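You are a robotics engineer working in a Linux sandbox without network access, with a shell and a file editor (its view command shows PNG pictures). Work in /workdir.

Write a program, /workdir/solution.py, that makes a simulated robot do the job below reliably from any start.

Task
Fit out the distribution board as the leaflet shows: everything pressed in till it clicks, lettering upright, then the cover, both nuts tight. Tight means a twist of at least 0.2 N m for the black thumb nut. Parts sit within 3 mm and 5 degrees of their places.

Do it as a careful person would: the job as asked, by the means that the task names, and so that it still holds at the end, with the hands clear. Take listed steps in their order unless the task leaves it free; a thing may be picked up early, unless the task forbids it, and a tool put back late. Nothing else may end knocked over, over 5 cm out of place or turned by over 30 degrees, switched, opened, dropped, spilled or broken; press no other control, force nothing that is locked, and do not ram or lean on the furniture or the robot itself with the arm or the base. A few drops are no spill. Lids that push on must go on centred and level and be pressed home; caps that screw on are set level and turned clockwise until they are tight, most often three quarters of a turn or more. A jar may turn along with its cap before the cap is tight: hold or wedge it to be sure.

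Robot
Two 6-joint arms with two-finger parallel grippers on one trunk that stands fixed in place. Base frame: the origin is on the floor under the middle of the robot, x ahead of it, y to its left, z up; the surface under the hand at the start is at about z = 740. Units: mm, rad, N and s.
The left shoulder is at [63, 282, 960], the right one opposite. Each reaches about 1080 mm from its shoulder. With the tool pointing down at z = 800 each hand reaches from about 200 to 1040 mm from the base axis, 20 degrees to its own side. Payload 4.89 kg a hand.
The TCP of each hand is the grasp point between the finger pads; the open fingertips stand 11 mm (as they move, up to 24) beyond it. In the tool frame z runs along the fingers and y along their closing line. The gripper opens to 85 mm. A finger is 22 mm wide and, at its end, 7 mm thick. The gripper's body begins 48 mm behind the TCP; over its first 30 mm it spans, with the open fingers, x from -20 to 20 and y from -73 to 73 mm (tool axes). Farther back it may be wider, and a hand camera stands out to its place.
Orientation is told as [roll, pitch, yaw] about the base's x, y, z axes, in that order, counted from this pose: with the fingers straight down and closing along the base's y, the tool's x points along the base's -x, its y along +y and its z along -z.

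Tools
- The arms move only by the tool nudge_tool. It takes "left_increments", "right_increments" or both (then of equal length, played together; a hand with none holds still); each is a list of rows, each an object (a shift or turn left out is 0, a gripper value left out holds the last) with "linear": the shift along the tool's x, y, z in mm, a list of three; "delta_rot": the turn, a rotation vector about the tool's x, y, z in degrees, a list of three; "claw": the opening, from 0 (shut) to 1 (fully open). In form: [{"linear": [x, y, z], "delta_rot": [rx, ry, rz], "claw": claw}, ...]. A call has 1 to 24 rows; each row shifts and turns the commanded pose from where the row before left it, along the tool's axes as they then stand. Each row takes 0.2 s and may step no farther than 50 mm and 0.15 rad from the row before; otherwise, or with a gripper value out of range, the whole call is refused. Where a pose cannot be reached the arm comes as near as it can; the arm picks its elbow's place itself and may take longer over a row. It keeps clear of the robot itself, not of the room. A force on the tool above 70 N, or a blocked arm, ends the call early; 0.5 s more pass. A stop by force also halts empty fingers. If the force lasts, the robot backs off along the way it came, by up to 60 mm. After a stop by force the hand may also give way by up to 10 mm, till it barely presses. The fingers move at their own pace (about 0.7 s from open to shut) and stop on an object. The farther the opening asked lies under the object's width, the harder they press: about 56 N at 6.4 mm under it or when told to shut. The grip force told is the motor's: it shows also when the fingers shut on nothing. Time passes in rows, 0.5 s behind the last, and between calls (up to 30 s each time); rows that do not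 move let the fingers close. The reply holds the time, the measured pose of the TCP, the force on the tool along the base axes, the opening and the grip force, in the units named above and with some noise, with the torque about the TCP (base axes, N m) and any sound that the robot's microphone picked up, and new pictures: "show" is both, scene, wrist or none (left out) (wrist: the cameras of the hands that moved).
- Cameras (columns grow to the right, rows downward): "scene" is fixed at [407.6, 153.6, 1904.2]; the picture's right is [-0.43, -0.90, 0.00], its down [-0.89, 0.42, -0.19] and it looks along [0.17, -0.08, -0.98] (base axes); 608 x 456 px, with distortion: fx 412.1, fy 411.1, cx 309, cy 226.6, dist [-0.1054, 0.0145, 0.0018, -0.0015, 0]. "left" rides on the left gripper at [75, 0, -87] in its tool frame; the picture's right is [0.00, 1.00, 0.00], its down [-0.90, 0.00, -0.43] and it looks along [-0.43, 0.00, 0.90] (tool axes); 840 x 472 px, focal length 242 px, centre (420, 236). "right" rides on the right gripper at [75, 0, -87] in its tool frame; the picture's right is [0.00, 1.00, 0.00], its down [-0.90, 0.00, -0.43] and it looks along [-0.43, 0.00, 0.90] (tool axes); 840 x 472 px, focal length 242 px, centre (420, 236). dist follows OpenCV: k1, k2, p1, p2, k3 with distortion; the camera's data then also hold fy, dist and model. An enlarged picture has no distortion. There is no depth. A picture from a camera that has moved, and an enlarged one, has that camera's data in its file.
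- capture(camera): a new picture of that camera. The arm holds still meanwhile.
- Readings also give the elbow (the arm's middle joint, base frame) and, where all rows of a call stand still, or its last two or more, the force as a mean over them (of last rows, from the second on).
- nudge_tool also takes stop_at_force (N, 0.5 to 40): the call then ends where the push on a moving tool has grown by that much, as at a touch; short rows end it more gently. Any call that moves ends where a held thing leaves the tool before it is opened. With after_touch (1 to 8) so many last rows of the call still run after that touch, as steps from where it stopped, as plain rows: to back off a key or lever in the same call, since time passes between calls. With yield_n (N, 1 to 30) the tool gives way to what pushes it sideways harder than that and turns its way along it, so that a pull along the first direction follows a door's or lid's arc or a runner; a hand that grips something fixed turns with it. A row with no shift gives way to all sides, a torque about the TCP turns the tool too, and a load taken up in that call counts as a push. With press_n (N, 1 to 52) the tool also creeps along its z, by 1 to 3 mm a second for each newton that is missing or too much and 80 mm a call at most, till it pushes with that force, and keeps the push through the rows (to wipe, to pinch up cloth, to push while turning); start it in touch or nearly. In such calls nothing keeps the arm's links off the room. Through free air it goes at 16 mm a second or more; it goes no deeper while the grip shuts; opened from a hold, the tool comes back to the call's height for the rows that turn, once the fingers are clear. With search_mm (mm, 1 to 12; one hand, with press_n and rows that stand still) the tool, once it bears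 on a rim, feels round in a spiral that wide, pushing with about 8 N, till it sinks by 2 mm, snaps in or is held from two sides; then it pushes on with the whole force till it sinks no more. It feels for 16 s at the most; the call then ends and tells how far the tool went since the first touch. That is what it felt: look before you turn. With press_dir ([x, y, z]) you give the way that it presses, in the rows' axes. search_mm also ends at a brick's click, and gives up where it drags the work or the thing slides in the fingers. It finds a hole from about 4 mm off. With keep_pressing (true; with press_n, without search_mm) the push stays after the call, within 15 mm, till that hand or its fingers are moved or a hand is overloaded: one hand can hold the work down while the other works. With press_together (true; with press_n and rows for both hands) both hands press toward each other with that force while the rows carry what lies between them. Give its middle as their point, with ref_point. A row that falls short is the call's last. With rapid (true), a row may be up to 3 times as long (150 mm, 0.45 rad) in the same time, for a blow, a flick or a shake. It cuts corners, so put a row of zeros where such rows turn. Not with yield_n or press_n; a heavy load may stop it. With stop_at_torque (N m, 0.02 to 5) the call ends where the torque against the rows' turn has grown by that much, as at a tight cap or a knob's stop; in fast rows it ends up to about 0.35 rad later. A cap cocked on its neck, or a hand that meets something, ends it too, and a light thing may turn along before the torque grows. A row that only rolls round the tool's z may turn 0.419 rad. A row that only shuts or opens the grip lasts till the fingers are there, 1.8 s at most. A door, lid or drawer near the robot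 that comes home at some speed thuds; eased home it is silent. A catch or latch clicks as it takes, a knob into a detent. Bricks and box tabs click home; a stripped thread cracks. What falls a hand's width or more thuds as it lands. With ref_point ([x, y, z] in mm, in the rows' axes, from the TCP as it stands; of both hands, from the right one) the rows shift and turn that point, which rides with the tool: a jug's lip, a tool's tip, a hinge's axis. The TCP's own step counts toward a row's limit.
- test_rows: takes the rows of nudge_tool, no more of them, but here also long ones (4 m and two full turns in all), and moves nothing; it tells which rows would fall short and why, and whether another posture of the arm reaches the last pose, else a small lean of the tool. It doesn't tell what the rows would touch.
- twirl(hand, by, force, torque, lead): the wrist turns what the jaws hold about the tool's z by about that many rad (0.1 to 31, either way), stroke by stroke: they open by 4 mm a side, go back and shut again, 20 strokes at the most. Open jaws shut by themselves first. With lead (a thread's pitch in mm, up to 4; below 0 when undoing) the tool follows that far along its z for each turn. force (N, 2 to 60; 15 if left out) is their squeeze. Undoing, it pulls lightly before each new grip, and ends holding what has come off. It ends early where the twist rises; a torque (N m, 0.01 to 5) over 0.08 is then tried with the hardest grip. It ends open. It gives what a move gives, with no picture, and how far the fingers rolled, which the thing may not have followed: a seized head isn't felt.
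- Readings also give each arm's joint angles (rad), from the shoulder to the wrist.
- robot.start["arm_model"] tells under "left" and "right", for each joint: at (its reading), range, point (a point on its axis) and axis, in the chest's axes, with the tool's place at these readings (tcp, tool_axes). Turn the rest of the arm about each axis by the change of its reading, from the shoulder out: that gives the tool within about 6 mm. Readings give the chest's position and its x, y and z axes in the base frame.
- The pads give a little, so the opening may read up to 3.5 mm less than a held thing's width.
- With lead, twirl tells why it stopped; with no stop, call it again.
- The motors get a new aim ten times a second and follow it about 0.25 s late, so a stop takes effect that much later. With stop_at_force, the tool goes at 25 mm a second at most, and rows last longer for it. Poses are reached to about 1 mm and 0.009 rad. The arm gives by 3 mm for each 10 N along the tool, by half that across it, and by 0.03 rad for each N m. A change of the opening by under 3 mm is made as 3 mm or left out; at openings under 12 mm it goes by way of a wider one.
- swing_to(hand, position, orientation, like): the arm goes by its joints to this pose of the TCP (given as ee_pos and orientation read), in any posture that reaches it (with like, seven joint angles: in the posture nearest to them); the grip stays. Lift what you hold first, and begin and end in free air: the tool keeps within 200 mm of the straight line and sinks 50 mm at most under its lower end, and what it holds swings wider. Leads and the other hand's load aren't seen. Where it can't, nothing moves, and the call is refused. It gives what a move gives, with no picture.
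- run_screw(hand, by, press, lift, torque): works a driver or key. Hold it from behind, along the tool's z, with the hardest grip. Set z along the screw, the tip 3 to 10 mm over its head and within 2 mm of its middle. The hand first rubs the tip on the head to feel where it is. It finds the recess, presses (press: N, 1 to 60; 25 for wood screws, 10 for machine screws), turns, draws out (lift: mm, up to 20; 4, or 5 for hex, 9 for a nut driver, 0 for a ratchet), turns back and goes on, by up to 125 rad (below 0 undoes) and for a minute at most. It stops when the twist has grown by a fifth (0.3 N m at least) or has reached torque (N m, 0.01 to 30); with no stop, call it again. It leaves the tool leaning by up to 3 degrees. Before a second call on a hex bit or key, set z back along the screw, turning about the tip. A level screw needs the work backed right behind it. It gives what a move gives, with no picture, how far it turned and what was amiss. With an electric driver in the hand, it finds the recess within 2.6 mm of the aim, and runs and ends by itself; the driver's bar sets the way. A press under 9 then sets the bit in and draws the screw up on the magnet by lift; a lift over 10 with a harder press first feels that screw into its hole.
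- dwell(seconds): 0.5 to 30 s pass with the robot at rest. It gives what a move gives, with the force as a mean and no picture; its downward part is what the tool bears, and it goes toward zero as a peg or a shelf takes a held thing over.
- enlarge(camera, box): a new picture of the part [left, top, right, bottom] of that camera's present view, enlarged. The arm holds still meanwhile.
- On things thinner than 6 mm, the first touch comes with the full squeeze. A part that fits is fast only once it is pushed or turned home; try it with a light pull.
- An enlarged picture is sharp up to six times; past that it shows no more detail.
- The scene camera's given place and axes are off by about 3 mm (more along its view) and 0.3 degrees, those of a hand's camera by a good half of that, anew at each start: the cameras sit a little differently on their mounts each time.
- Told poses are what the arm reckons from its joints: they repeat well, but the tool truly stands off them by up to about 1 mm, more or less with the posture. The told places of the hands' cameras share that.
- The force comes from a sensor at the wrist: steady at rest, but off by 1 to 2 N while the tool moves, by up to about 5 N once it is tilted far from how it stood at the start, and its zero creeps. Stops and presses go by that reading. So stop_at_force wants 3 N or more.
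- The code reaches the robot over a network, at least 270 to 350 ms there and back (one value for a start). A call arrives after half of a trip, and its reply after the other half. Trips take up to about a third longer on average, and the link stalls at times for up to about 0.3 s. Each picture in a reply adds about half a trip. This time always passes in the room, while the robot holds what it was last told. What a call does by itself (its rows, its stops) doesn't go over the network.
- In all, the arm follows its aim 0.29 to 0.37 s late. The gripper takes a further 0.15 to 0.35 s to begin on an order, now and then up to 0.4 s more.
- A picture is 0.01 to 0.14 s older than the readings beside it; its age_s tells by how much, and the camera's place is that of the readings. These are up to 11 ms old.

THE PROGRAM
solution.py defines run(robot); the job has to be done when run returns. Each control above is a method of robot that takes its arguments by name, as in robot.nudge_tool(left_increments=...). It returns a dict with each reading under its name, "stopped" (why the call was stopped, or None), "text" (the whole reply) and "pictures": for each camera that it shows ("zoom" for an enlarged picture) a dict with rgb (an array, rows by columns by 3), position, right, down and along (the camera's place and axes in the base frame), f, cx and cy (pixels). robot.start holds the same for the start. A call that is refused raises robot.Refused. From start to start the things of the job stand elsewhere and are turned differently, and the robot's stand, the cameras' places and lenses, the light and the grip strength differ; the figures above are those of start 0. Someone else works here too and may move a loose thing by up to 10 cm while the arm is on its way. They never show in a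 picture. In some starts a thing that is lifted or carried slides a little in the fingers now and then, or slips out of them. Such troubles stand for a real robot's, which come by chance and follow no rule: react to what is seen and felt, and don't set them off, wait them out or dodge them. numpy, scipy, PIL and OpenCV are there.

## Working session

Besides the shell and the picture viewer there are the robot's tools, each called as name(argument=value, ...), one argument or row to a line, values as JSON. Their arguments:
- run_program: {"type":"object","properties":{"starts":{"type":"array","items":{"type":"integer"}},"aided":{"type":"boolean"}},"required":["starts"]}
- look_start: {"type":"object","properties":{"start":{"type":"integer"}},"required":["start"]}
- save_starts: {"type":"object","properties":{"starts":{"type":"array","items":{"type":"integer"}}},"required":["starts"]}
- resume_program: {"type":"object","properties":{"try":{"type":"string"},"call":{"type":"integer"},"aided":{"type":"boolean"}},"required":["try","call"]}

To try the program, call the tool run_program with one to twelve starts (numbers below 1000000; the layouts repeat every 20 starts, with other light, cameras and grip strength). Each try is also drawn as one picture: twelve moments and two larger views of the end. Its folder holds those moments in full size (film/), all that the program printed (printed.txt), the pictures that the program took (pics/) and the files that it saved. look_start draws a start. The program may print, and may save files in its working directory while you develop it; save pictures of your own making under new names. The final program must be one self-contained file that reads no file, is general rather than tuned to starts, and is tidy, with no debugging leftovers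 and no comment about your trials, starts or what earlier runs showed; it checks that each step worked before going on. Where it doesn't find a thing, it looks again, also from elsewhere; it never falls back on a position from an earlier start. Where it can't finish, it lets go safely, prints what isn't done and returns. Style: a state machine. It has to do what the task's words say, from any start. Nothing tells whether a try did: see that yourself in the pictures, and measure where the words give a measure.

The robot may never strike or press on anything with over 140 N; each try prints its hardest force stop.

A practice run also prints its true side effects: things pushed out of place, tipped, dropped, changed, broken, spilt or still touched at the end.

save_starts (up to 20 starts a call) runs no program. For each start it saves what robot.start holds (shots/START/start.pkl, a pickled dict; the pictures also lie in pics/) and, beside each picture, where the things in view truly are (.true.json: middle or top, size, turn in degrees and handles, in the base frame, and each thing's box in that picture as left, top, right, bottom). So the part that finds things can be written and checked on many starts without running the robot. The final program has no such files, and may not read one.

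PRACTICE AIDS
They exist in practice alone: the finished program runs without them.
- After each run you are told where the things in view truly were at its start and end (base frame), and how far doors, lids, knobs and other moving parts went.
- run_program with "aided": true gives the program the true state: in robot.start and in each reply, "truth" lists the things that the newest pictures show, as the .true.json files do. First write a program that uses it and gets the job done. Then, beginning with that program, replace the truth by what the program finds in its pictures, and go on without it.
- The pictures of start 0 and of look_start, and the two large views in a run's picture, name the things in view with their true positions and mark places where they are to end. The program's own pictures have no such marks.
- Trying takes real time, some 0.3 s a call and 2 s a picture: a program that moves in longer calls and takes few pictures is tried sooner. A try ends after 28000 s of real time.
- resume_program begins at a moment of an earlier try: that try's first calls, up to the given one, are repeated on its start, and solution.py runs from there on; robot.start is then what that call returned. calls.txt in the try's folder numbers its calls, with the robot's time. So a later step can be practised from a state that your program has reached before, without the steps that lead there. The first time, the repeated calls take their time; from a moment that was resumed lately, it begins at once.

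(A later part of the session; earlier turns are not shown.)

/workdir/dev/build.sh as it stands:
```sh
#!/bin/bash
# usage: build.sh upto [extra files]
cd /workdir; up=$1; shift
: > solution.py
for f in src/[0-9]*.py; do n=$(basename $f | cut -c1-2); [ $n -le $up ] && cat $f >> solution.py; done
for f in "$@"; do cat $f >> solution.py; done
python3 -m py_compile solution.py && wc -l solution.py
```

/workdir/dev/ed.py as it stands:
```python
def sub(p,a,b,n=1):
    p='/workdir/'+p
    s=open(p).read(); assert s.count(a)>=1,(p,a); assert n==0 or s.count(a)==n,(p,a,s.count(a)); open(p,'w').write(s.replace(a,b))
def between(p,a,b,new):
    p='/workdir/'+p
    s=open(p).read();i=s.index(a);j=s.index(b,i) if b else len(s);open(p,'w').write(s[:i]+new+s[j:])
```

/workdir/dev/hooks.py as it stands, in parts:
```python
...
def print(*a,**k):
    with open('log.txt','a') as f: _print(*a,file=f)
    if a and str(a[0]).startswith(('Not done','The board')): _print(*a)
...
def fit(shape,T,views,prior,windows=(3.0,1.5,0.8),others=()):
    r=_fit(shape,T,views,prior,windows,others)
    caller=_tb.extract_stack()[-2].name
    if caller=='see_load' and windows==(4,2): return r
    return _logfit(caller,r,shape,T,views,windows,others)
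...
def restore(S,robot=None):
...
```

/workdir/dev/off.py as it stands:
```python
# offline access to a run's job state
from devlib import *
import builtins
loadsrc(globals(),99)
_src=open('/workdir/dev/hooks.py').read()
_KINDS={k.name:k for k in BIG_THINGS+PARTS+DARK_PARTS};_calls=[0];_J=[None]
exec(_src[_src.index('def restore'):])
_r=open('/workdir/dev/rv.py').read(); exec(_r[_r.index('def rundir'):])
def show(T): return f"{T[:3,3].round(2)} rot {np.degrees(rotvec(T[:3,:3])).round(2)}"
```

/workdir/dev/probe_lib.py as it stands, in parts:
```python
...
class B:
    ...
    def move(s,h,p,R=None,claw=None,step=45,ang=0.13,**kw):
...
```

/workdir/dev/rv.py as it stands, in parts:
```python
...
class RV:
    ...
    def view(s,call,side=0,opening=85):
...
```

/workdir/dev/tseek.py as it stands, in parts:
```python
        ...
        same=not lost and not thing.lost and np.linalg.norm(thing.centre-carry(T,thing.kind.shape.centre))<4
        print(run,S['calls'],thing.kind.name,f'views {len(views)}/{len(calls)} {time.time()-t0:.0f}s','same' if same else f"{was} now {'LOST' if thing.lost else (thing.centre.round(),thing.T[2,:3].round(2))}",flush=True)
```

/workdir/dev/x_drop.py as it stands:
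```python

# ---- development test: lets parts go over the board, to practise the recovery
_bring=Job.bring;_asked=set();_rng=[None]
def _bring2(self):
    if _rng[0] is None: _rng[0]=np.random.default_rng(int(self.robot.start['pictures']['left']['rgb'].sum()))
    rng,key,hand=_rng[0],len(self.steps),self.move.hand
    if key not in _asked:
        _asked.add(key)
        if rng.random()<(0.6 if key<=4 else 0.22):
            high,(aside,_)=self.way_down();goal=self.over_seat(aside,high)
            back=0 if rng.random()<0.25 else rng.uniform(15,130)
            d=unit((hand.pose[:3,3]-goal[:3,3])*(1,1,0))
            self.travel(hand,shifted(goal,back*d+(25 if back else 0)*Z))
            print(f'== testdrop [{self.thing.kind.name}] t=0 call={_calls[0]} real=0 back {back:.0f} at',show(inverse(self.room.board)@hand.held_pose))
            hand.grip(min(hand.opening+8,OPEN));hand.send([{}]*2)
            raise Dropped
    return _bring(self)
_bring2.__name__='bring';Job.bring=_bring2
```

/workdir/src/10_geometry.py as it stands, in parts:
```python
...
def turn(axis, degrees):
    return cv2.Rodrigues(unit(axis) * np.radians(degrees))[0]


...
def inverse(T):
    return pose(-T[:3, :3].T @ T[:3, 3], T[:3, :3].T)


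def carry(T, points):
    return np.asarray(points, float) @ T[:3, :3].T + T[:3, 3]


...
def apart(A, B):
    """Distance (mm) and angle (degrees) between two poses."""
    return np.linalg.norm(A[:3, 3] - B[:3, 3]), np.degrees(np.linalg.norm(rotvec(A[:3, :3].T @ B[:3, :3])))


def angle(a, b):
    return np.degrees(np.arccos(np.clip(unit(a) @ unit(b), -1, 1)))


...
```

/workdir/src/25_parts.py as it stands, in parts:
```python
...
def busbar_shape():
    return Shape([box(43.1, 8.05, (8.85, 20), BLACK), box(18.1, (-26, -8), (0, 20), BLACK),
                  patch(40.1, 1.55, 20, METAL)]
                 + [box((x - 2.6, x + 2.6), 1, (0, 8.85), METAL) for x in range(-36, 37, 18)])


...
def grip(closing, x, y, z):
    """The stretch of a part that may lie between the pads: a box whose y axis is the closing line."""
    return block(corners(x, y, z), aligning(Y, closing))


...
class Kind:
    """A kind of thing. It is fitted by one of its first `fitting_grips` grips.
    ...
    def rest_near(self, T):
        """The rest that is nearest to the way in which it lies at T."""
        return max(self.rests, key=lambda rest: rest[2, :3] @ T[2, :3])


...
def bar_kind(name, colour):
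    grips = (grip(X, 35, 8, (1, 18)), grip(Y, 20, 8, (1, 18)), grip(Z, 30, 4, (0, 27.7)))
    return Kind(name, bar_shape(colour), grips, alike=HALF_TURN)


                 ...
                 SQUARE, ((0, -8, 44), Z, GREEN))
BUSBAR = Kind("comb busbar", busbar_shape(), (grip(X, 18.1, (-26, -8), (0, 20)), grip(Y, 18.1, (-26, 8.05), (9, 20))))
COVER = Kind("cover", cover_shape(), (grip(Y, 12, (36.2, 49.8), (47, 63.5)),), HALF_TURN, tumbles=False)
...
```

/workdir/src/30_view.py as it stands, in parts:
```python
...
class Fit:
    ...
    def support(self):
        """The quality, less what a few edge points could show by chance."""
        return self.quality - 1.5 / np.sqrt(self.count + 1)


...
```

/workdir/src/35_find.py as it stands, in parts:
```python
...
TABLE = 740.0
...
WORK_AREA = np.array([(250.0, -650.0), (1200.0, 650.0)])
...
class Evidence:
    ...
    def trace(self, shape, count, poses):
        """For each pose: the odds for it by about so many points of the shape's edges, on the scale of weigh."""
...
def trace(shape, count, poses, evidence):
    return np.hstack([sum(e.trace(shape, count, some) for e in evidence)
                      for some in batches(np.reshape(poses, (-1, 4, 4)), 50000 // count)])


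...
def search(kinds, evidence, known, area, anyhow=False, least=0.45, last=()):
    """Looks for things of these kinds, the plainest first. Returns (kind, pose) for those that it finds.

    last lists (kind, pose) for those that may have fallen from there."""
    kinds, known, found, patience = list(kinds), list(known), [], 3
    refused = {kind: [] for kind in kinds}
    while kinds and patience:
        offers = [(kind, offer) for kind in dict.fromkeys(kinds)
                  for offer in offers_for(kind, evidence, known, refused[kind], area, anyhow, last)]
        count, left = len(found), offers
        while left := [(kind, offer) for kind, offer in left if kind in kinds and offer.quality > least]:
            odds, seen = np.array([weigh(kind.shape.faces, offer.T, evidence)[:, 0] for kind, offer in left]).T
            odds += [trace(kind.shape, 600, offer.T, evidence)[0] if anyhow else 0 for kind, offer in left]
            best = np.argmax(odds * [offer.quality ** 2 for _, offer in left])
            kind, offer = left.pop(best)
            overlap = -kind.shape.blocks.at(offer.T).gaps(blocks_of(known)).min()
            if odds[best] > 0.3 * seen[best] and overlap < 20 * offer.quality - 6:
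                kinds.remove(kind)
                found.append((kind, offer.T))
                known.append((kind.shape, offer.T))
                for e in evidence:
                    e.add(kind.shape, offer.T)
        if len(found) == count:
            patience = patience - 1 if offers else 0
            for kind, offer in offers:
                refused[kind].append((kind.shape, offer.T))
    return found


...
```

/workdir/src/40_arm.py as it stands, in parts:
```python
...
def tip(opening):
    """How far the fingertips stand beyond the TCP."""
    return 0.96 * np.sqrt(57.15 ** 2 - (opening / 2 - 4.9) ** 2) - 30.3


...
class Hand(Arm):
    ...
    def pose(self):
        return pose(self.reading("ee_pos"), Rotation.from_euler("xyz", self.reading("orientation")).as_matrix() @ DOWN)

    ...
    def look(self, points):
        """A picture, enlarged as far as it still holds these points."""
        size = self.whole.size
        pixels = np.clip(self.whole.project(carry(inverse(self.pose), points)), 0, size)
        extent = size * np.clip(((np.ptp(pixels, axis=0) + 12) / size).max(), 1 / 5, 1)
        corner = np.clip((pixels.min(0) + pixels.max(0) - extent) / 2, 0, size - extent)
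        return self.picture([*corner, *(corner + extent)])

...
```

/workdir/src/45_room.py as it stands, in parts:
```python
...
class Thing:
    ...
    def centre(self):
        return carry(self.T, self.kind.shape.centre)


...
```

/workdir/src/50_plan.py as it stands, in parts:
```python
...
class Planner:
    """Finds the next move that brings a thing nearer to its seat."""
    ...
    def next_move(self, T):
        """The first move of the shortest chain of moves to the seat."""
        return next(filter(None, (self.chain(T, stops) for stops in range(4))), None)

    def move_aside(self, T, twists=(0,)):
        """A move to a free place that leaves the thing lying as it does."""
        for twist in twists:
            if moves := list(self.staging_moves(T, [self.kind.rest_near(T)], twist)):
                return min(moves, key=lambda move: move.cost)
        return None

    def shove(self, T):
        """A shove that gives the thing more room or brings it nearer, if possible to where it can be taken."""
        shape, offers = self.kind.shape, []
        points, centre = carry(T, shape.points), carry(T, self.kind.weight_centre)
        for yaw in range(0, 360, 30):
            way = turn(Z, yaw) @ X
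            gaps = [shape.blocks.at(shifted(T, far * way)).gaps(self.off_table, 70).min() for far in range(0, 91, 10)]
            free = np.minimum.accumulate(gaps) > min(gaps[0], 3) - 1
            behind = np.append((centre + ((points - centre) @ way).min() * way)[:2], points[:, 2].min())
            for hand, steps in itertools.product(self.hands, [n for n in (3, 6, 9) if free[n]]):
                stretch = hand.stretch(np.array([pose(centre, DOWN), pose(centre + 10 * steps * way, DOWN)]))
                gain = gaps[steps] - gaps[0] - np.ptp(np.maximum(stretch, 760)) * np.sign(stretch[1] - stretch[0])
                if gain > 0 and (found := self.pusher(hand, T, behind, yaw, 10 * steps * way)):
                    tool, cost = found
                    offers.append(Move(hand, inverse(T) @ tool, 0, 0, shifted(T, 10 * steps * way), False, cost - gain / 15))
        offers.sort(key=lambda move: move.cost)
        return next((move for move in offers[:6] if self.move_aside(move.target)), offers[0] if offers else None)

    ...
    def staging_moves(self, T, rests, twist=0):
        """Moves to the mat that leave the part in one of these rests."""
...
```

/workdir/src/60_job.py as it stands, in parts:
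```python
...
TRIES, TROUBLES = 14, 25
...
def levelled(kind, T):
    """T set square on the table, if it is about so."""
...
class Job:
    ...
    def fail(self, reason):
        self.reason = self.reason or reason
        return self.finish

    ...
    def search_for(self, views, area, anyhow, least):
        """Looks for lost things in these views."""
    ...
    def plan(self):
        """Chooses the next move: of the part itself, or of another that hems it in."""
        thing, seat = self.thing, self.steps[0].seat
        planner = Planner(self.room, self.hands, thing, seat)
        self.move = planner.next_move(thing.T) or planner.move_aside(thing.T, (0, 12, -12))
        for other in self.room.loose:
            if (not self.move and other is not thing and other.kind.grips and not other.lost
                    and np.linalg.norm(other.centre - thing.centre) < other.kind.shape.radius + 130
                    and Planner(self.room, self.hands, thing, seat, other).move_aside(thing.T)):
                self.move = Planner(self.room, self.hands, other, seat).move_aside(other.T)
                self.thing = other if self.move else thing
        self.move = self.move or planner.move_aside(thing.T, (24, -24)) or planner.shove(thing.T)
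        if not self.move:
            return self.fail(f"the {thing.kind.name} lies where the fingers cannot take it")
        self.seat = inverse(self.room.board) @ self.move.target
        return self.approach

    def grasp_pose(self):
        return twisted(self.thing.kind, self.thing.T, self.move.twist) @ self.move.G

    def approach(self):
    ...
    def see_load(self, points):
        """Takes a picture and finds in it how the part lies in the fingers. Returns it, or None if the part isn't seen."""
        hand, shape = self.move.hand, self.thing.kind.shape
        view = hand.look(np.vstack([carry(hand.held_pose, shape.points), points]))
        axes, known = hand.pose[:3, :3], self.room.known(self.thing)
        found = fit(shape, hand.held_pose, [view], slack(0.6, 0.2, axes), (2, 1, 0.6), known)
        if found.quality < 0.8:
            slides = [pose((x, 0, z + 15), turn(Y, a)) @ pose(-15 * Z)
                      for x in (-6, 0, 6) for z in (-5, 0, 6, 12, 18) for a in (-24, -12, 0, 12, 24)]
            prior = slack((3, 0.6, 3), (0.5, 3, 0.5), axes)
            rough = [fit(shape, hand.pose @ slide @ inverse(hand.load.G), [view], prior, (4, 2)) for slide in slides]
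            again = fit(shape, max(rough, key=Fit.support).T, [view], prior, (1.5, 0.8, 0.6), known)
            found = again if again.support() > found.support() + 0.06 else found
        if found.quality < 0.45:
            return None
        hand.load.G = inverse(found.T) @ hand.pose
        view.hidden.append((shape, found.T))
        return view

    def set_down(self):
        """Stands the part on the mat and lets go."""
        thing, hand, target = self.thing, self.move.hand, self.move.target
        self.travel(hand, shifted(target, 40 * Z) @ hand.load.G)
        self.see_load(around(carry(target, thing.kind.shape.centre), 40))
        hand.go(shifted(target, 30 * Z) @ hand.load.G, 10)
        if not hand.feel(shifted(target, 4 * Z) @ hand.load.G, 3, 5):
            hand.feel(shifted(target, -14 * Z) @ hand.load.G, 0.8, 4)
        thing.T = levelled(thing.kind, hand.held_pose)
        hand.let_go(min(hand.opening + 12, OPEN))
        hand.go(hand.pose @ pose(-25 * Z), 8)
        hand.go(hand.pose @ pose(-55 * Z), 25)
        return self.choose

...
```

```bash
cd /workdir/dev; export OMP_NUM_THREADS=1 OPENBLAS_NUM_THREADS=1; python3 tseek.py -v 014_start31@496 014_start34@622 014_start34@680 014_start44@313 013_start30@332 | cut -c1-150 | awk '/^      /{split($1,a,"q"); if (a[2]+0<0.45) next} {print}'; grep -n "== seek" -A12 ../runs/014_start31/log.txt | grep -A22 "call=496" | cut -c1-200; python3 sum.py 013_start30
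```

```text
      q0.88 n348 at [724. -78. 793.] up [-0.  -0.1  1. ] colour 0.95 edges 1.01 seen 6295
      q0.65 n307 at [727. -78. 790.] up [ 0. -0.  1.] colour 0.87 edges 0.76 seen 5924
      q0.58 n310 at [720. -78. 789.] up [-0.  0.  1.] colour 0.07 edges 0.42 seen 5943
014_start31 496 red breaker views 2/4 5s was [727. -80. 795.] now (array([724., -78., 793.]), array([-0.01, -0.13,  0.99]))
      q0.72 n407 at [ 778. -241.  757.] up [ 0.  1. -0.] colour 0.75 edges 1.82 seen 4924
      q0.46 n365 at [706. -73. 826.] up [-0.   0.8  0.6] colour 0.02 edges -0.02 seen 15921
      q0.83 n359 at [ 778. -241.  756.] up [-0.  1. -0.] colour 0.72 edges 1.93 seen 4866
      q0.83 n420 at [ 779. -240.  756.] up [-0.  1.  0.] colour 0.75 edges 1.84 seen 4887
      q0.73 n412 at [ 778. -240.  757.] up [0. 1. 0.] colour 0.73 edges 1.75 seen 4911
      q0.75 n420 at [ 778. -240.  757.] up [0. 1. 0.] colour 0.74 edges 1.80 seen 4927
014_start34 622 comb busbar views 2/4 4s was [ 784. -241.  757.] now (array([ 778., -241.,  757.]), array([-0.,  1., -0.]))
      q0.57 n319 at [ 812. -290.  757.] up [-0. -1.  0.] colour 0.80 edges 0.58 seen 4428
      q0.51 n437 at [ 819. -285.  756.] up [ 0.  1. -0.] colour 0.20 edges 0.79 seen 4441
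      q0.54 n312 at [ 810. -288.  756.] up [-0. -1.  0.] colour 0.85 edges 0.50 seen 4407
      q0.95 n322 at [ 813. -290.  758.] up [-0.   1.   0.1] colour 0.78 edges 1.62 seen 4399
      q0.92 n300 at [ 813. -290.  758.] up [-0.   1.   0.1] colour 0.76 edges 1.58 seen 4401
      q0.93 n312 at [ 813. -290.  757.] up [-0.   1.   0.1] colour 0.73 edges 2.04 seen 4385
      q0.94 n328 at [ 813. -290.  758.] up [-0.   1.   0.1] colour 0.78 edges 1.65 seen 4398
      q0.88 n327 at [ 813. -290.  757.] up [-0.1  1.   0.1] colour 0.75 edges 2.02 seen 4369
014_start34 680 comb busbar views 2/4 3s was [ 818. -285.  757.] now (array([ 813., -290.,  757.]), array([ 0.,  1., -0.]))
      q0.65 n174 at [1082.  406.  749.] up [-1.  0. -0.] colour 0.34 edges -0.09 seen 2449
      q0.49 n127 at [1067.  385.  762.] up [-0. -0. -1.] colour 0.50 edges -0.46 seen 2071
      q0.58 n208 at [1075.  403.  762.] up [0. 0. 1.] colour 0.29 edges -0.58 seen 3152
      q0.66 n197 at [1083.  408.  749.] up [-1.  0.  0.] colour 0.40 edges -0.16 seen 2727
      q0.63 n184 at [1072.  386.  781.] up [-0. -1.  0.] colour 0.10 edges -0.47 seen 2305
      q0.72 n159 at [1083.  399.  749.] up [-1.  0. -0.] colour 0.24 edges -0.12 seen 2246
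      q0.67 n92 at [1063.  381.  762.] up [ 0. -0. -1.] colour 0.62 edges -0.26 seen 1608
      q0.47 n248 at [1159.  253.  783.] up [-0.  -0.9  0.4] colour 0.46 edges -0.38 seen 4657
      q0.47 n237 at [1168.  251.  790.] up [-0.  -1.   0.3] colour 0.27 edges -0.48 seen 4995
      q0.77 n93 at [1072.  400.  757.] up [-0.6  0.   0.8] colour 1.24 edges 0.59 seen 1533
      q0.45 n131 at [1122.  273.  785.] up [ 0.2 -0.7 -0.6] colour 0.44 edges -0.15 seen 3885
      q0.86 n80 at [1064.  408.  767.] up [-0.6  0.   0.8] colour 1.21 edges 0.59 seen 1559
014_start44 313 surge base views 2/4 4s was [1055.  382.  762.] now (array([1064.,  408.,  767.]), array([-0.6,  0. ,  0.8]))
      q0.55 n216 at [1153. -419.  786.] up [ 0.6 -0.   0.8] colour 0.40 edges 0.48 seen 11025
013_start30 332 main switch views 3/3 12s was lost now LOST
333:== seek [red breaker] t=985 call=496 real=913
334-    [('red breaker', [727, -80, 795], 1.0)] LOST []
335-== choose [red breaker] t=1014 call=506 real=951
336-== plan [red breaker] t=1014 call=506 real=951
337-   move red breaker at [727. -80. 795.] right w45/59 tilt 0>0 twist 0.0 cost 2.5 tip [ 6.   0.  45.5] to seat
338-== approach [red breaker] t=1014 call=506 real=951
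339-   fit refind pic508 r55 q 0.63 n 246 moved [ 0.31 -0.43 -0.47] rot [-0.05 -0.06 -0.52]
340-== grasp [red breaker] t=1021 call=508 real=958
341-   gripped 47.2 50.0 [-3.1  1.6  1.3]
342-== bring [red breaker] t=1040 call=518 real=975
343-   fit see_load pic520 r55 q 0.55 n 172 moved [-0.01 -0.52 -0.29] rot [-0.05  0.01 -0.12]
344-   fit see_load pic520 r55 q 0.89 n 178 moved [-1.32 -1.97 -3.25] rot [-1.5  -0.72  0.1 ]
345-   fit see_seat pic520 r177 q 0.81 n 494 moved [ 0.72 -0.58 -0.22] rot [-0.04 -0.14 -0.04]
--
370:== seek [blue breaker] t=1116 call=557 real=1049
371-    [('blue breaker', [701, -30, 859], 1.0)] LOST []
372-== choose [blue breaker] t=1127 call=563 real=1064
373-== plan [blue breaker] t=1127 call=563 real=1064
374-   move blue breaker at [701. -30. 859.] right w45/59 tilt 4>0 twist 0.0 cost 1.2 tip [ 3.   0.  45.5] to seat
375-== approach [blue breaker] t=1127 call=563 real=1064
376-   fit refind pic565 r55 q 0.97 n 249 moved [0.87 0.3  0.33] rot [-0.14 -0.03 -0.  ]
377-== grasp [blue breaker] t=1134 call=565 real=1070
378-   gripped 44.8 49.7 [-0.3  0.2  0.4]
013_start30 t=658 real=656 Not done, because the main switch was not found. Still to fit: main switch, surge cartridge, earth leakage tri 
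      main switch: agb <Dropped:bring/travel> DROP@215  SEEK@217 SvSvSvSvSva SEEK@332 F
```

```bash
cd /workdir/dev; cat tfind.py; cat ../src/40_arm.py
```

```text
from label import *
ALL=[[BOARD,LEAFLET,COVER],[CARTON,NEUTRAL_BAR,EARTH_BAR,MAIN_SWITCH,SURGE_BASE,CARTRIDGE,TRIP,*BREAKERS.values()],[BUSBAR,NUT,NUT]]
NAME={'cover':'board cover','thumb nut':'black thumb nut','leaflet':'board leaflet'}
if __name__=='__main__':
  out={}
  for i in [int(a) for a in sys.argv[1:]] or range(20):
    V=survey(i,range(9));t0=time.time();E=[Evidence(v) for v in V];known=[];res=[];A=mat_outline(E);ts=[time.time()-t0]
    for ks in ALL:
        f=search(ks,E,known,A);res+=f;known+=[(r[0].shape,r[1]) for r in f];ts.append(time.time()-t0)
    tr=truth(i);s=''
    for k,T in res:
        q=o=1
        c=[np.linalg.norm(carry(T,k.shape.centre)-t['centre']) for t in tr if t['name']==NAME.get(k.name,k.name)]
        if c and min(c)>(3 if k is not LEAFLET else 6) or q<0.6 or o<0.5: s+=f' [{k.name} {T[:2,3].round()} err {min(c) if c else -1:.1f} q {q:.2f} o {o:.2f}]'
    miss=[k.name for ks in ALL for k in set(ks) if ks.count(k)>[r[0] for r in res].count(k)]
    print(i,A.ravel().astype(int),np.round(ts,1),'MISS' if miss else '',miss,s,flush=True)
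    out[i]=[(r[0].name,r[1]) for r in res]
    if len(sys.argv)==2: montage([draw(globals(),v,known) for v in V],2,'../pics/m.png',0.9)
  [pickle.dump(v,open(f'../data/found{i}.pkl','wb')) for i,v in out.items()]


# ---------------------------------------------------------------------- arms

OPEN = 85.0
DOWN = np.diag([-1.0, 1.0, -1.0])


def tip(opening):
    """How far the fingertips stand beyond the TCP."""
    return 0.96 * np.sqrt(57.15 ** 2 - (opening / 2 - 4.9) ** 2) - 30.3


def gripper_boxes(opening, shut):
    """The ranges, in the tool's frame, that the gripper fills between two openings: fingers first, in pairs."""
    inner, outer, end = shut / 2, opening / 2, tip(shut)
    finger = [(11, (inner, outer + 7), (end - 37.5, end)), (7.5, (inner + 7, outer + 14.5), (end - 45, end - 6)),
              (19.5, (inner, outer + 35), (-50, end - 36))]
    return ([(x, sorted(s * np.array(y)), z) for x, y, z in finger for s in (-1, 1)]
            + [(20, 75, (-98, -47)), (42, 42, (-300, -98)), ((-54, 65), 15, (-118, -80)), ((65, 100), 15, (-117, -88))])


@lru_cache(None)
def gripper_shape(opening):
    """What the gripper hides. Its pads are taken a little thick, since edges that touch them are no guide."""
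    return Shape([box(*ranges, BLACK) for ranges in gripper_boxes(opening, opening - 1.6)])


@lru_cache(None)
def gripper_blocks(opening, shut):
    """The room that the gripper needs, with more to spare the farther a piece is from the fingertips."""
    blocks = sum((block(corners(*ranges)) for ranges in gripper_boxes(opening, shut)), Blocks())
    blocks.halves[4:] += np.array([1.5, 1.5, 4, 6, 5, 5])[:, None]
    return blocks


def open_pads_shape():
    """The fully open pads as the hand's camera sees them."""
    rim = [(s * (6.25 + 4.75 * np.cos(a)), 6.25 + 4.75 * np.sin(a))
           for s in (-1, 1) for a in np.linspace(0, np.pi / 2, 5)] + [(11, -26.5), (-11, -26.5)]
    return Shape([Solid([(x, s * y, z) for x, z in rim for y in layer], colour)
                  for s in (-1, 1) for layer, colour in (((42.7, 44.23), BLACK), ((44.23, 49.31), GREY))])


def frames(x, y, positions):
    T = np.tile(np.eye(4), (len(positions), 1, 1))
    T[:, :3] = np.stack([x, y, np.cross(x, y), positions], axis=2)
    return T


class Arm:
    """One arm's reach and links, in the posture that it starts in. Poses come in stacks."""
    UPPER, FORE, SIDE, WRIST, TOOL = 425.0, 392.0, 134.0, 100.0, 242.0

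    def __init__(self, side, start):
        self.side, self.sign = side, 1 if side == "left" else -1
        self.base = np.add(start["chest position"], start["arm_model"][side]["point"][0])

    def bearings(self, positions, approaches):
        """The wrist's middle, the arm's direction, the normal of its plane and the wrist's outward axis."""
        wrist = positions - self.TOOL * approaches
        x, y, _ = (wrist - self.base).T
        phi = np.arctan2(y, x) + self.sign * np.arcsin(self.SIDE / np.maximum(np.hypot(x, y), self.SIDE))
        radial = np.column_stack([np.cos(phi), np.sin(phi), 0 * phi])
        lateral = np.cross(Z, radial)
        return wrist, radial, lateral, unit(np.cross(approaches, lateral))

    def rolls(self, T):
        """The last joint's angle: zero with the camera toward the robot."""
        outward = self.bearings(T[:, :3, 3], T[:, :3, 2])[3]
        return np.arctan2((T[:, :3, 0] * np.cross(T[:, :3, 2], outward)).sum(1), -(T[:, :3, 0] * outward).sum(1))

    def poses(self, positions, approaches, rolls):
        outward = self.bearings(positions, approaches)[3]
        x = np.sin(rolls)[:, None] * np.cross(approaches, outward) - np.cos(rolls)[:, None] * outward
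        return frames(x, np.cross(approaches, x), positions)

    def stretch(self, T):
        """The distance from the shoulder to the forearm's end."""
        wrist, radial, _, outward = self.bearings(T[:, :3, 3], T[:, :3, 2])
        end = wrist - self.WRIST * outward - self.base
        return np.hypot((end * radial).sum(1), end[:, 2])

    def reaches(self, T):
        lateral, stretch = self.bearings(T[:, :3, 3], T[:, :3, 2])[2], self.stretch(T)
        return ((stretch < 805) & (stretch > 230) & (np.abs((T[:, :3, 2] * lateral).sum(1)) < 0.9)
                & (np.abs(self.rolls(T)) < np.radians(170)))

    def links(self, T):
        wrist, radial, lateral, outward = self.bearings(T[:, :3, 3], T[:, :3, 2])
        knuckle = wrist - self.WRIST * outward
        end = knuckle + self.sign * self.SIDE * lateral
        far = np.minimum(self.stretch(T), self.UPPER + self.FORE)
        lean = (np.arctan2(((end - self.base) * radial).sum(1), end[:, 2] - self.base[2])
                - np.arccos(np.clip((self.UPPER ** 2 + far ** 2 - self.FORE ** 2) / (2 * self.UPPER * far), -1, 1)))
        elbow = self.base + self.UPPER * (np.sin(lean)[:, None] * radial + np.cos(lean)[:, None] * Z)
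        links = [(frames(unit(end - elbow), lateral, (end + elbow) / 2), (self.FORE / 2 + 42, 45, 42)),
                 (frames(outward, lateral, (end + knuckle) / 2), (42, self.SIDE / 2 + 50, 42)),
                 (frames(outward, lateral, (wrist + knuckle) / 2), (self.WRIST / 2 + 55, 42, 42))]
        return Blocks(np.stack([poses for poses, _ in links], axis=1), np.tile([h for _, h in links], (len(T), 1)))

    def glide(self, A, B, pace):
        """Poses from A to B, at most pace mm apart, on which the last joint stays within its range."""
        rolls = self.rolls(np.array([A, B]))
        count = max(1, int(np.ceil(apart(A, B)[0] / pace)))
        while True:
            t = np.linspace(0, 1, count + 1)[:, None]
            T = self.poses(A[:3, 3] + t * (B[:3, 3] - A[:3, 3]), unit(A[:3, 2] + t * (B[:3, 2] - A[:3, 2])),
                           rolls[0] + t[:, 0] * (rolls[1] - rolls[0]))
            turned = np.linalg.norm(rotvec(T[:-1, :3, :3].swapaxes(1, 2) @ T[1:, :3, :3]), axis=1).max()
            if turned <= 0.14:
                return T[1:]
            count = int(np.ceil(count * turned / 0.135))


class Blocked(Exception):
    """A hand met something where the way seemed free."""


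class Dropped(Exception):
    """The part is no longer between the fingers."""


class NoWay(Exception):
    """No route leads to a pose."""


@dataclass
class Load:
    """What a hand holds: G is the tool's pose in the part's frame."""
    shape: Shape
    G: np.ndarray
    width: float


class Hand(Arm):
    """An arm with its gripper and camera, and the calls that work them."""

    def __init__(self, side, robot, readings):
        super().__init__(side, robot.start)
        self.robot, self.readings = robot, readings
        picture = robot.start["pictures"][side]
        self.whole = View(picture, inverse(self.pose) @ camera_of(picture))
        self.mount_error = np.eye(4)
        self.load = None
        self.clicks = 0

    def reading(self, name):
        return np.array(self.readings[f"{self.side}_{name}"], float)

    @property
    def pose(self):
        return pose(self.reading("ee_pos"), Rotation.from_euler("xyz", self.reading("orientation")).as_matrix() @ DOWN)

    @property
    def opening(self):
        return float(np.clip(self.reading("opening"), 0, OPEN))

    @property
    def held_pose(self):
        return self.pose @ inverse(self.load.G)

    @property
    def blocks(self):
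        """The room that the gripper and its load take, in the tool's frame."""
        blocks = gripper_blocks(round(self.opening), round(self.opening))
        return blocks + self.load.shape.blocks.at(inverse(self.load.G)) if self.load else blocks

    def note(self, reply):
        self.readings.update({key: value for key, value in reply.items() if key != "pictures"})
        self.clicks += any(line.startswith("heard") and ("snap" in line or "click" in line)
                           for line in reply["text"].splitlines())
        if self.load and self.opening < self.load.width - 7:
            raise Dropped
        return reply

    def send(self, rows, **options):
        return self.note(self.robot.nudge_tool(**{f"{self.side}_increments": rows}, **options))

    def follow(self, poses, **options):
        """Runs through the poses. Tells whether the hand was stopped on the way."""
        for some in np.array_split(poses, -(-len(poses) // 24)):
            steps = [inverse(a) @ b for a, b in zip([self.pose, *some], some)]
            rows = [{"linear": s[:3, 3].tolist(), "delta_rot": np.degrees(rotvec(s[:3, :3])).tolist()} for s in steps]
            if self.send(rows, **options)["stopped"]:
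                return True
        return False

    def go(self, goal, pace=40.0):
        """Goes straight to the goal through free air."""
        for _ in range(3):
            if self.follow(self.glide(self.pose, goal, pace)):
                raise Blocked
            if max(apart(self.pose, goal)) < 2.5:
                return
        raise Blocked

    def feel(self, goal, pace, force):
        """Goes straight toward the goal till it meets this force. Tells whether it did."""
        return self.follow(self.glide(self.pose, goal, pace), stop_at_force=force)

    def creep(self, goal, pace=5.0, force=6.0):
        """Goes to the goal close by other things, ready to stop at a touch."""
        if self.feel(goal, pace, force):
            raise Blocked

    def settle(self, goal, point, within=0.25):
        """Works off what the joints lag, till a point of the tool's frame stands where the goal has it."""
        for _ in range(4):
            if np.linalg.norm((carry(self.pose, point) - carry(goal, point))[:2]) < within and apart(self.pose, goal)[1] < 0.25:
                return
            self.follow(self.glide(self.pose, goal, 10))

    def push(self, forces):
        """Pushes straight down with one force after the other till something clicks, and eases off again."""
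        down = (-Z @ self.pose[:3, :3]).tolist()
        for force in forces:
            if not self.clicks:
                self.send([{}] * 9, press_n=force, press_dir=down)
        self.send([{}] * 5, press_n=1, press_dir=down)

    def twirl(self, by, torque, lead):
        """Turns what lies between the jaws. Returns why it stopped early, or None."""
        return self.note(self.robot.twirl(hand=self.side, by=by, force=20, torque=torque, lead=lead))["stopped"]

    def grip(self, opening):
        if abs(opening - self.opening) > 1.5 or opening == 0:
            self.send([{"claw": float(np.clip(opening / OPEN, 0, 1))}])

    def let_go(self, opening):
        self.load = None
        self.grip(opening)

    def picture(self, frame):
        picture = self.note(self.robot.enlarge(camera=self.side, box=[float(v) for v in frame]))["pictures"]["zoom"]
        return View(picture, camera_of(picture) @ self.mount_error, [(gripper_shape(round(self.opening)), self.pose)])

    def look(self, points):
        """A picture, enlarged as far as it still holds these points."""
        size = self.whole.size
        pixels = np.clip(self.whole.project(carry(inverse(self.pose), points)), 0, size)
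        extent = size * np.clip(((np.ptp(pixels, axis=0) + 12) / size).max(), 1 / 5, 1)
        corner = np.clip((pixels.min(0) + pixels.max(0) - extent) / 2, 0, size - extent)
        return self.picture([*corner, *(corner + extent)])

    def calibrate(self):
        """Finds from the open fingers how the camera truly sits on the gripper. Tells whether they showed well."""
        view = self.picture([260, 200, 580, 380])
        view.hidden, pads, shifts = [], open_pads_shape(), (-6, -3, 0, 3, 6)
        found = max((fit(pads, self.pose @ pose(shift), [view], slack(2, 0.15), (2.5, 1.5, 0.8, 0.5))
                     for shift in itertools.product(shifts, shifts, (-4, 0, 4))), key=Fit.support)
        if found.quality > 0.6:
            self.mount_error = self.mount_error @ inverse(view.camera) @ self.pose @ inverse(found.T) @ view.camera
        return found.quality > 0.7
```

```bash
cd /workdir/dev; export OMP_NUM_THREADS=1 OPENBLAS_NUM_THREADS=1; cat > t.py <<'E'
from ed import *
F='src/35_find.py'
sub(F,'trace(kind.shape, 600, offer.T, evidence)[0] if anyhow else 0 for','trace(kind.shape, 600, offer.T, evidence)[0] for')
E
python3 t.py; (timeout 570 python3 tfind.py 0 1 2 3 4 5 6 7 8 9 > /tmp/a.txt 2>&1 & timeout 570 python3 tfind.py 10 11 12 13 14 15 16 17 18 19 > /tmp/b.txt 2>&1; wait); cat /tmp/a.txt /tmp/b.txt
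```

```text
0 [ 320 -565 1080  595] [ 1.8 12.8 42.2 50.7]  [] 
1 [ 295 -610  980  540] [ 1.7  9.  33.3 43. ]  [] 
2 [ 295 -560 1025  595] [ 1.7  9.3 34.2 42.6]  [] 
3 [ 295 -610  975  545] [ 1.8  9.7 35.5 47.1]  [] 
4 [ 315 -630 1075  495] [ 1.8 10.8 39.6 50.3]  [] 
5 [ 315 -610 1080  545] [ 1.7  9.  31.8 40.7]  [] 
6 [ 295 -610  975  540] [ 1.7  9.2 33.8 43. ]  [] 
7 [ 295 -630  975  495] [ 1.7  9.8 35.1 43.1]  [] 
8 [ 295 -560  975  595] [ 1.7  9.4 37.9 48. ]  [] 
9 [ 315 -610 1080  545] [ 1.8  9.6 34.4 42.6]  [] 
10 [ 315 -610 1075  540] [ 1.9 12.4 42.  50.3]  [] 
11 [ 315 -610 1075  540] [ 1.7  9.  33.5 41.6]  [] 
12 [ 300 -560 1030  595] [ 1.7  9.6 34.9 47.9]  [] 
13 [ 295 -610  975  545] [ 1.8  9.8 37.7 49.7]  [] 
14 [ 365 -560 1125  590] [ 1.9  9.3 33.3 42.1]  []  [earth bar [1014.  279.] err 3.1 q 1.00 o 1.00]
15 [ 300 -565 1025  595] [ 1.7  9.2 33.4 43.3]  [] 
16 [ 295 -610 1020  540] [ 1.7  9.5 35.9 46.3]  [] 
17 [ 365 -560 1120  590] [ 1.8  9.1 33.8 42.7]  [] 
18 [ 315 -630 1080  495] [ 1.7  8.7 34.8 42.6]  [] 
19 [ 300 -610 1025  545] [ 1.8 10.  37.  47.3]  [] 
```

```bash
cd /workdir/dev; export OMP_NUM_THREADS=1 OPENBLAS_NUM_THREADS=1; cat > t.py <<'E'
from ed import *
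F='src/25_parts.py'
sub(F,"grip(Z, 30, 4, (0, 27.7)))","grip(Z, 30, 4, (0, 27.7)),\n             grip(Y, 20, 4.05, (18, 27)))")
sub(F,'''BUSBAR = Kind("comb busbar", busbar_shape(), (grip(X, 18.1, (-26, -8), (0, 20)), grip(Y, 18.1, (-26, 8.05), (9, 20))))''','''BUSBAR = Kind("comb busbar", busbar_shape(), (grip(X, 18.1, (-26, -8), (0, 20)), grip(Y, 18.1, (-26, 8.05), (9, 20)),
                                              grip(Z, 18.1, (-26, 1), (0, 20))))''')
E
python3 t.py; cat > tp.py <<'E'
exec(open('off.py').read())
def after_seek(run,call):
    rv=RV(run); i=next(i for i,S in enumerate(rv.st) if S['state']=='seek' and S['calls']==call); S=rv.st[i]; job=restore(S)
    thing=next(t for t in job.room.loose if t.lost and t.T is not None)
    point=np.append(thing.centre[:2],TABLE+20); area=np.clip(point[:2]+[[-180],[180]],*WORK_AREA); views=[]
    for c in [c for c in rv.calls if call<c<=rv.st[i+1]['calls']]:
        views.append(rv.view(c))
        if len(views)>1: job.search_for(views,area,True,0.96-0.12*len(views))
        if not thing.lost: break
    job.thing=thing
    return job,views
def report(job):
    t0=time.time(); r=job.plan(); m=job.move; self=job
    print('  ->',r.__name__,f'{time.time()-t0:.0f}s', 'in board',show(inverse(job.room.board)@job.thing.T))
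    if m:
        a=self.grasp_pose();b=m.target@m.G
        print(f"   move {self.thing.kind.name} at {self.thing.centre.round()} up {self.thing.T[2,:3].round(2)} {m.hand.side} w{m.width:.0f}/{m.opening:.0f} tilt {angle(a[:3,2],-Z):.0f}>{angle(b[:3,2],-Z):.0f} twist {m.twist} cost {m.cost:.1f} tip {carry(m.G,tip(m.width)*Z).round(1)} to {'seat' if m.fitting else (m.target[:2,3].round(),m.target[2,:3].round(2))}")
if __name__=='__main__':
  for a in sys.argv[1:]:
    run,call=a.split('@'); print(a); job,_=after_seek(run,int(call)); report(job)
E
python3 tp.py 014_start22@157 014_start34@602 014_start44@257 014_start26@255 014_start27@656 014_start28@618 014_start31@692
```

```text
014_start22@157
  -> approach 3s in board [26.67 67.68 16.22] rot [ -10.42    1.92 -179.4 ]
   move earth bar at [722. -18. 770.] up [ 0.12 -0.02  0.99] right w8/22 tilt 4>10 twist 0 cost 8.6 tip [-0.2  0.  21.5] to (array([ 405., -100.]), array([0., 0., 1.]))
014_start34@602
  -> approach 7s in board [203.33   9.42  25.88] rot [ 62.43 -79.08 -79.15]
   move comb busbar at [ 767. -183.  757.] up [-0.  1. -0.] right w20/34 tilt 0>0 twist 0 cost 4.8 tip [  0. -22.  10.] to (array([500., -69.]), array([0., 1., 0.]))
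014_start44@257
  -> approach 1s in board [-36.45   0.4   19.53] rot [  -0.49    0.14 -179.97]
   move surge base at [705. -54. 780.] up [ 0. -0.  1.] right w18/32 tilt 0>0 twist 0.0 cost 1.0 tip [ 0. -0.  8.] to seat
014_start26@255
  -> approach 1s in board [-66.87 -13.65  18.3 ] rot [ 7.    0.22 -1.19]
   move surge base at [588.  27. 780.] up [-0.    0.12  0.99] left w18/32 tilt 7>0 twist 0 cost 3.4 tip [ 0.  31.8 23. ] to (array([445., 400.]), array([0., 0., 1.]))
014_start27@656
  -> approach 0s in board [ 88.32 -18.76  44.42] rot [ 0.7  22.5  -3.19]
   move cover at [ 586. -191.  815.] up [-0.38  0.    0.92] right w14/28 tilt 23>0 twist 0.0 cost 1.5 tip [ 0.  43.  48.8] to seat
014_start28@618
  -> approach 0s in board [ 1.81 -5.64 37.76] rot [-3.86  0.52 -3.84]
   move cover at [602.   8. 810.] up [-0.   -0.06  1.  ] left w14/28 tilt 4>0 twist 0.0 cost 2.6 tip [ 0.  43.  50.2] to seat
014_start31@692
  -> approach 0s in board [ 85.7  -21.45  44.66] rot [ 0.05 22.59  0.98]
   move cover at [ 683. -138.  815.] up [-0.38  0.    0.92] right w14/28 tilt 23>0 twist 0.0 cost 1.5 tip [ 0.  43.  48.8] to seat
```

```bash
cd /workdir/dev; export OMP_NUM_THREADS=1 OPENBLAS_NUM_THREADS=1; cat > t.py <<'E'
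from ed import *
F='src/50_plan.py'
sub(F,'''    def shove(self, T):
''','''    def tip_over(self, T):
        """A move that leaves the thing leaning so far toward upright that it falls over."""
        now = self.kind.rest_near(T)
        R = turn(np.cross(now[:3, 2], Z + 1e-3 * X), 44) @ now[:3, :3]
        leaning = pose(-(self.kind.shape.points @ R[2]).min() * Z, R)
        return min(self.staging_moves(T, [leaning]), key=lambda move: move.cost, default=None)

    def shove(self, T):
''')
F='src/60_job.py'
between(F,'''        self.move = planner.next_move(thing.T) or''','''        self.seat = inverse(''','''        self.move = planner.next_move(thing.T)
        if not self.move and (aside := planner.move_aside(thing.T, (0, 12, -12))):
            self.move = not planner.next_move(aside.target) and planner.tip_over(thing.T) or aside
        elif self.move and self.move.fitting and thing.kind.mark and not thing.sure and self.tries < TRIES / 2:
            self.move = planner.move_aside(thing.T) or self.move
        for other in self.room.loose:
            if (not self.move and other is not thing and other.kind.grips and not other.lost
                    and np.linalg.norm(other.centre - thing.centre) < other.kind.shape.radius + 130
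                    and Planner(self.room, self.hands, thing, seat, other).move_aside(thing.T)):
                self.move = Planner(self.room, self.hands, other, seat).move_aside(other.T)
                self.thing = other if self.move else thing
        self.move = self.move or planner.move_aside(thing.T, (24, -24)) or planner.shove(thing.T)
        if not self.move:
            thing.lost, self.tries = True, self.tries + 3
            return self.choose if self.tries < TRIES else self.fail(f"the fingers cannot get at the {thing.kind.name}")
''')
sub(F,'''        thing.T = levelled(thing.kind, hand.held_pose)
''','''        thing.T = levelled(thing.kind, hand.held_pose)
        thing.lost = angle(thing.kind.rest_near(target)[2, :3], target[2, :3]) > 5
''')
sub(F,'''            again = fit(shape, max(rough, key=Fit.support).T, [view], prior, (1.5, 0.8, 0.6), known)
            found = again if again.support() > found.support() + 0.06 else found
''','''            again = fit(shape, max(rough, key=merit).T, [view], prior, (1.5, 0.8, 0.6), known)
            found = again if merit(again) > merit(found) + 0.06 else found
''')
sub(F,'''        hand, shape = self.move.hand, self.thing.kind.shape
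        view = hand.look(np.vstack([carry(hand.held_pose''','''        def merit(offer):
            return offer.support() - 0.003 * apart(hand.held_pose, offer.T)[1]

        hand, shape = self.move.hand, self.thing.kind.shape
        view = hand.look(np.vstack([carry(hand.held_pose''')
E
python3 t.py; python3 tp.py 014_start34@602 014_start44@257 014_start34@680 014_start34@622
```

```text
014_start34@602
  -> approach 14s in board [203.33   9.42  25.88] rot [ 62.43 -79.08 -79.15]
   move comb busbar at [ 767. -183.  757.] up [-0.  1. -0.] right w20/34 tilt 10>45 twist 0 cost 7.5 tip [ 8.3 -8.  10. ] to (array([492., -73.]), array([-0.  ,  0.72,  0.69]))
014_start44@257
  -> approach 1s in board [-36.45   0.4   19.53] rot [  -0.49    0.14 -179.97]
   move surge base at [705. -54. 780.] up [ 0. -0.  1.] right w18/32 tilt 0>0 twist 0 cost 1.8 tip [ 0. -0.  8.] to (array([445., -60.]), array([0., 0., 1.]))
014_start34@680
  -> approach 9s in board [307.13  50.7   25.98] rot [  39.08 -103.13 -103.24]
   move comb busbar at [ 813. -290.  757.] up [ 0.  1. -0.] right w20/34 tilt 10>45 twist 0 cost 7.7 tip [ 8.3 -8.  10. ] to (array([ 785., -430.]), array([-0.  ,  0.72,  0.69]))
014_start34@622
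  -> approach 14s in board [261.4   22.84  25.92] rot [ 67.49 -72.1  -72.16]
   move comb busbar at [ 778. -241.  757.] up [-0.  1. -0.] right w20/34 tilt 10>45 twist 0 cost 7.6 tip [-8.3 -8.  10. ] to (array([495., -73.]), array([-0.  ,  0.72,  0.69]))
```

```bash
cd /workdir/dev; cat > t.py <<'E'
from ed import *
sub('src/60_job.py','''self.move = not planner.next_move(aside.target) and planner.tip_over(thing.T) or aside''','''stuck = thing.T[2, 2] < 0.5 and not planner.next_move(aside.target)
            self.move = stuck and planner.tip_over(thing.T) or aside''')
sub('dev/x_drop.py','(0.6 if key<=4 else 0.22)','(0.6 if key in(3,4,12) else 0.2)')
E
python3 t.py; cd ..; dev/build.sh 99 dev/hooks.py dev/x_drop.py; df -h /workdir | tail -1; du -sh runs
```

```text
2423 solution.py
/dev/vda        252G  4.2G   77G   6% /
2.7G	runs
```

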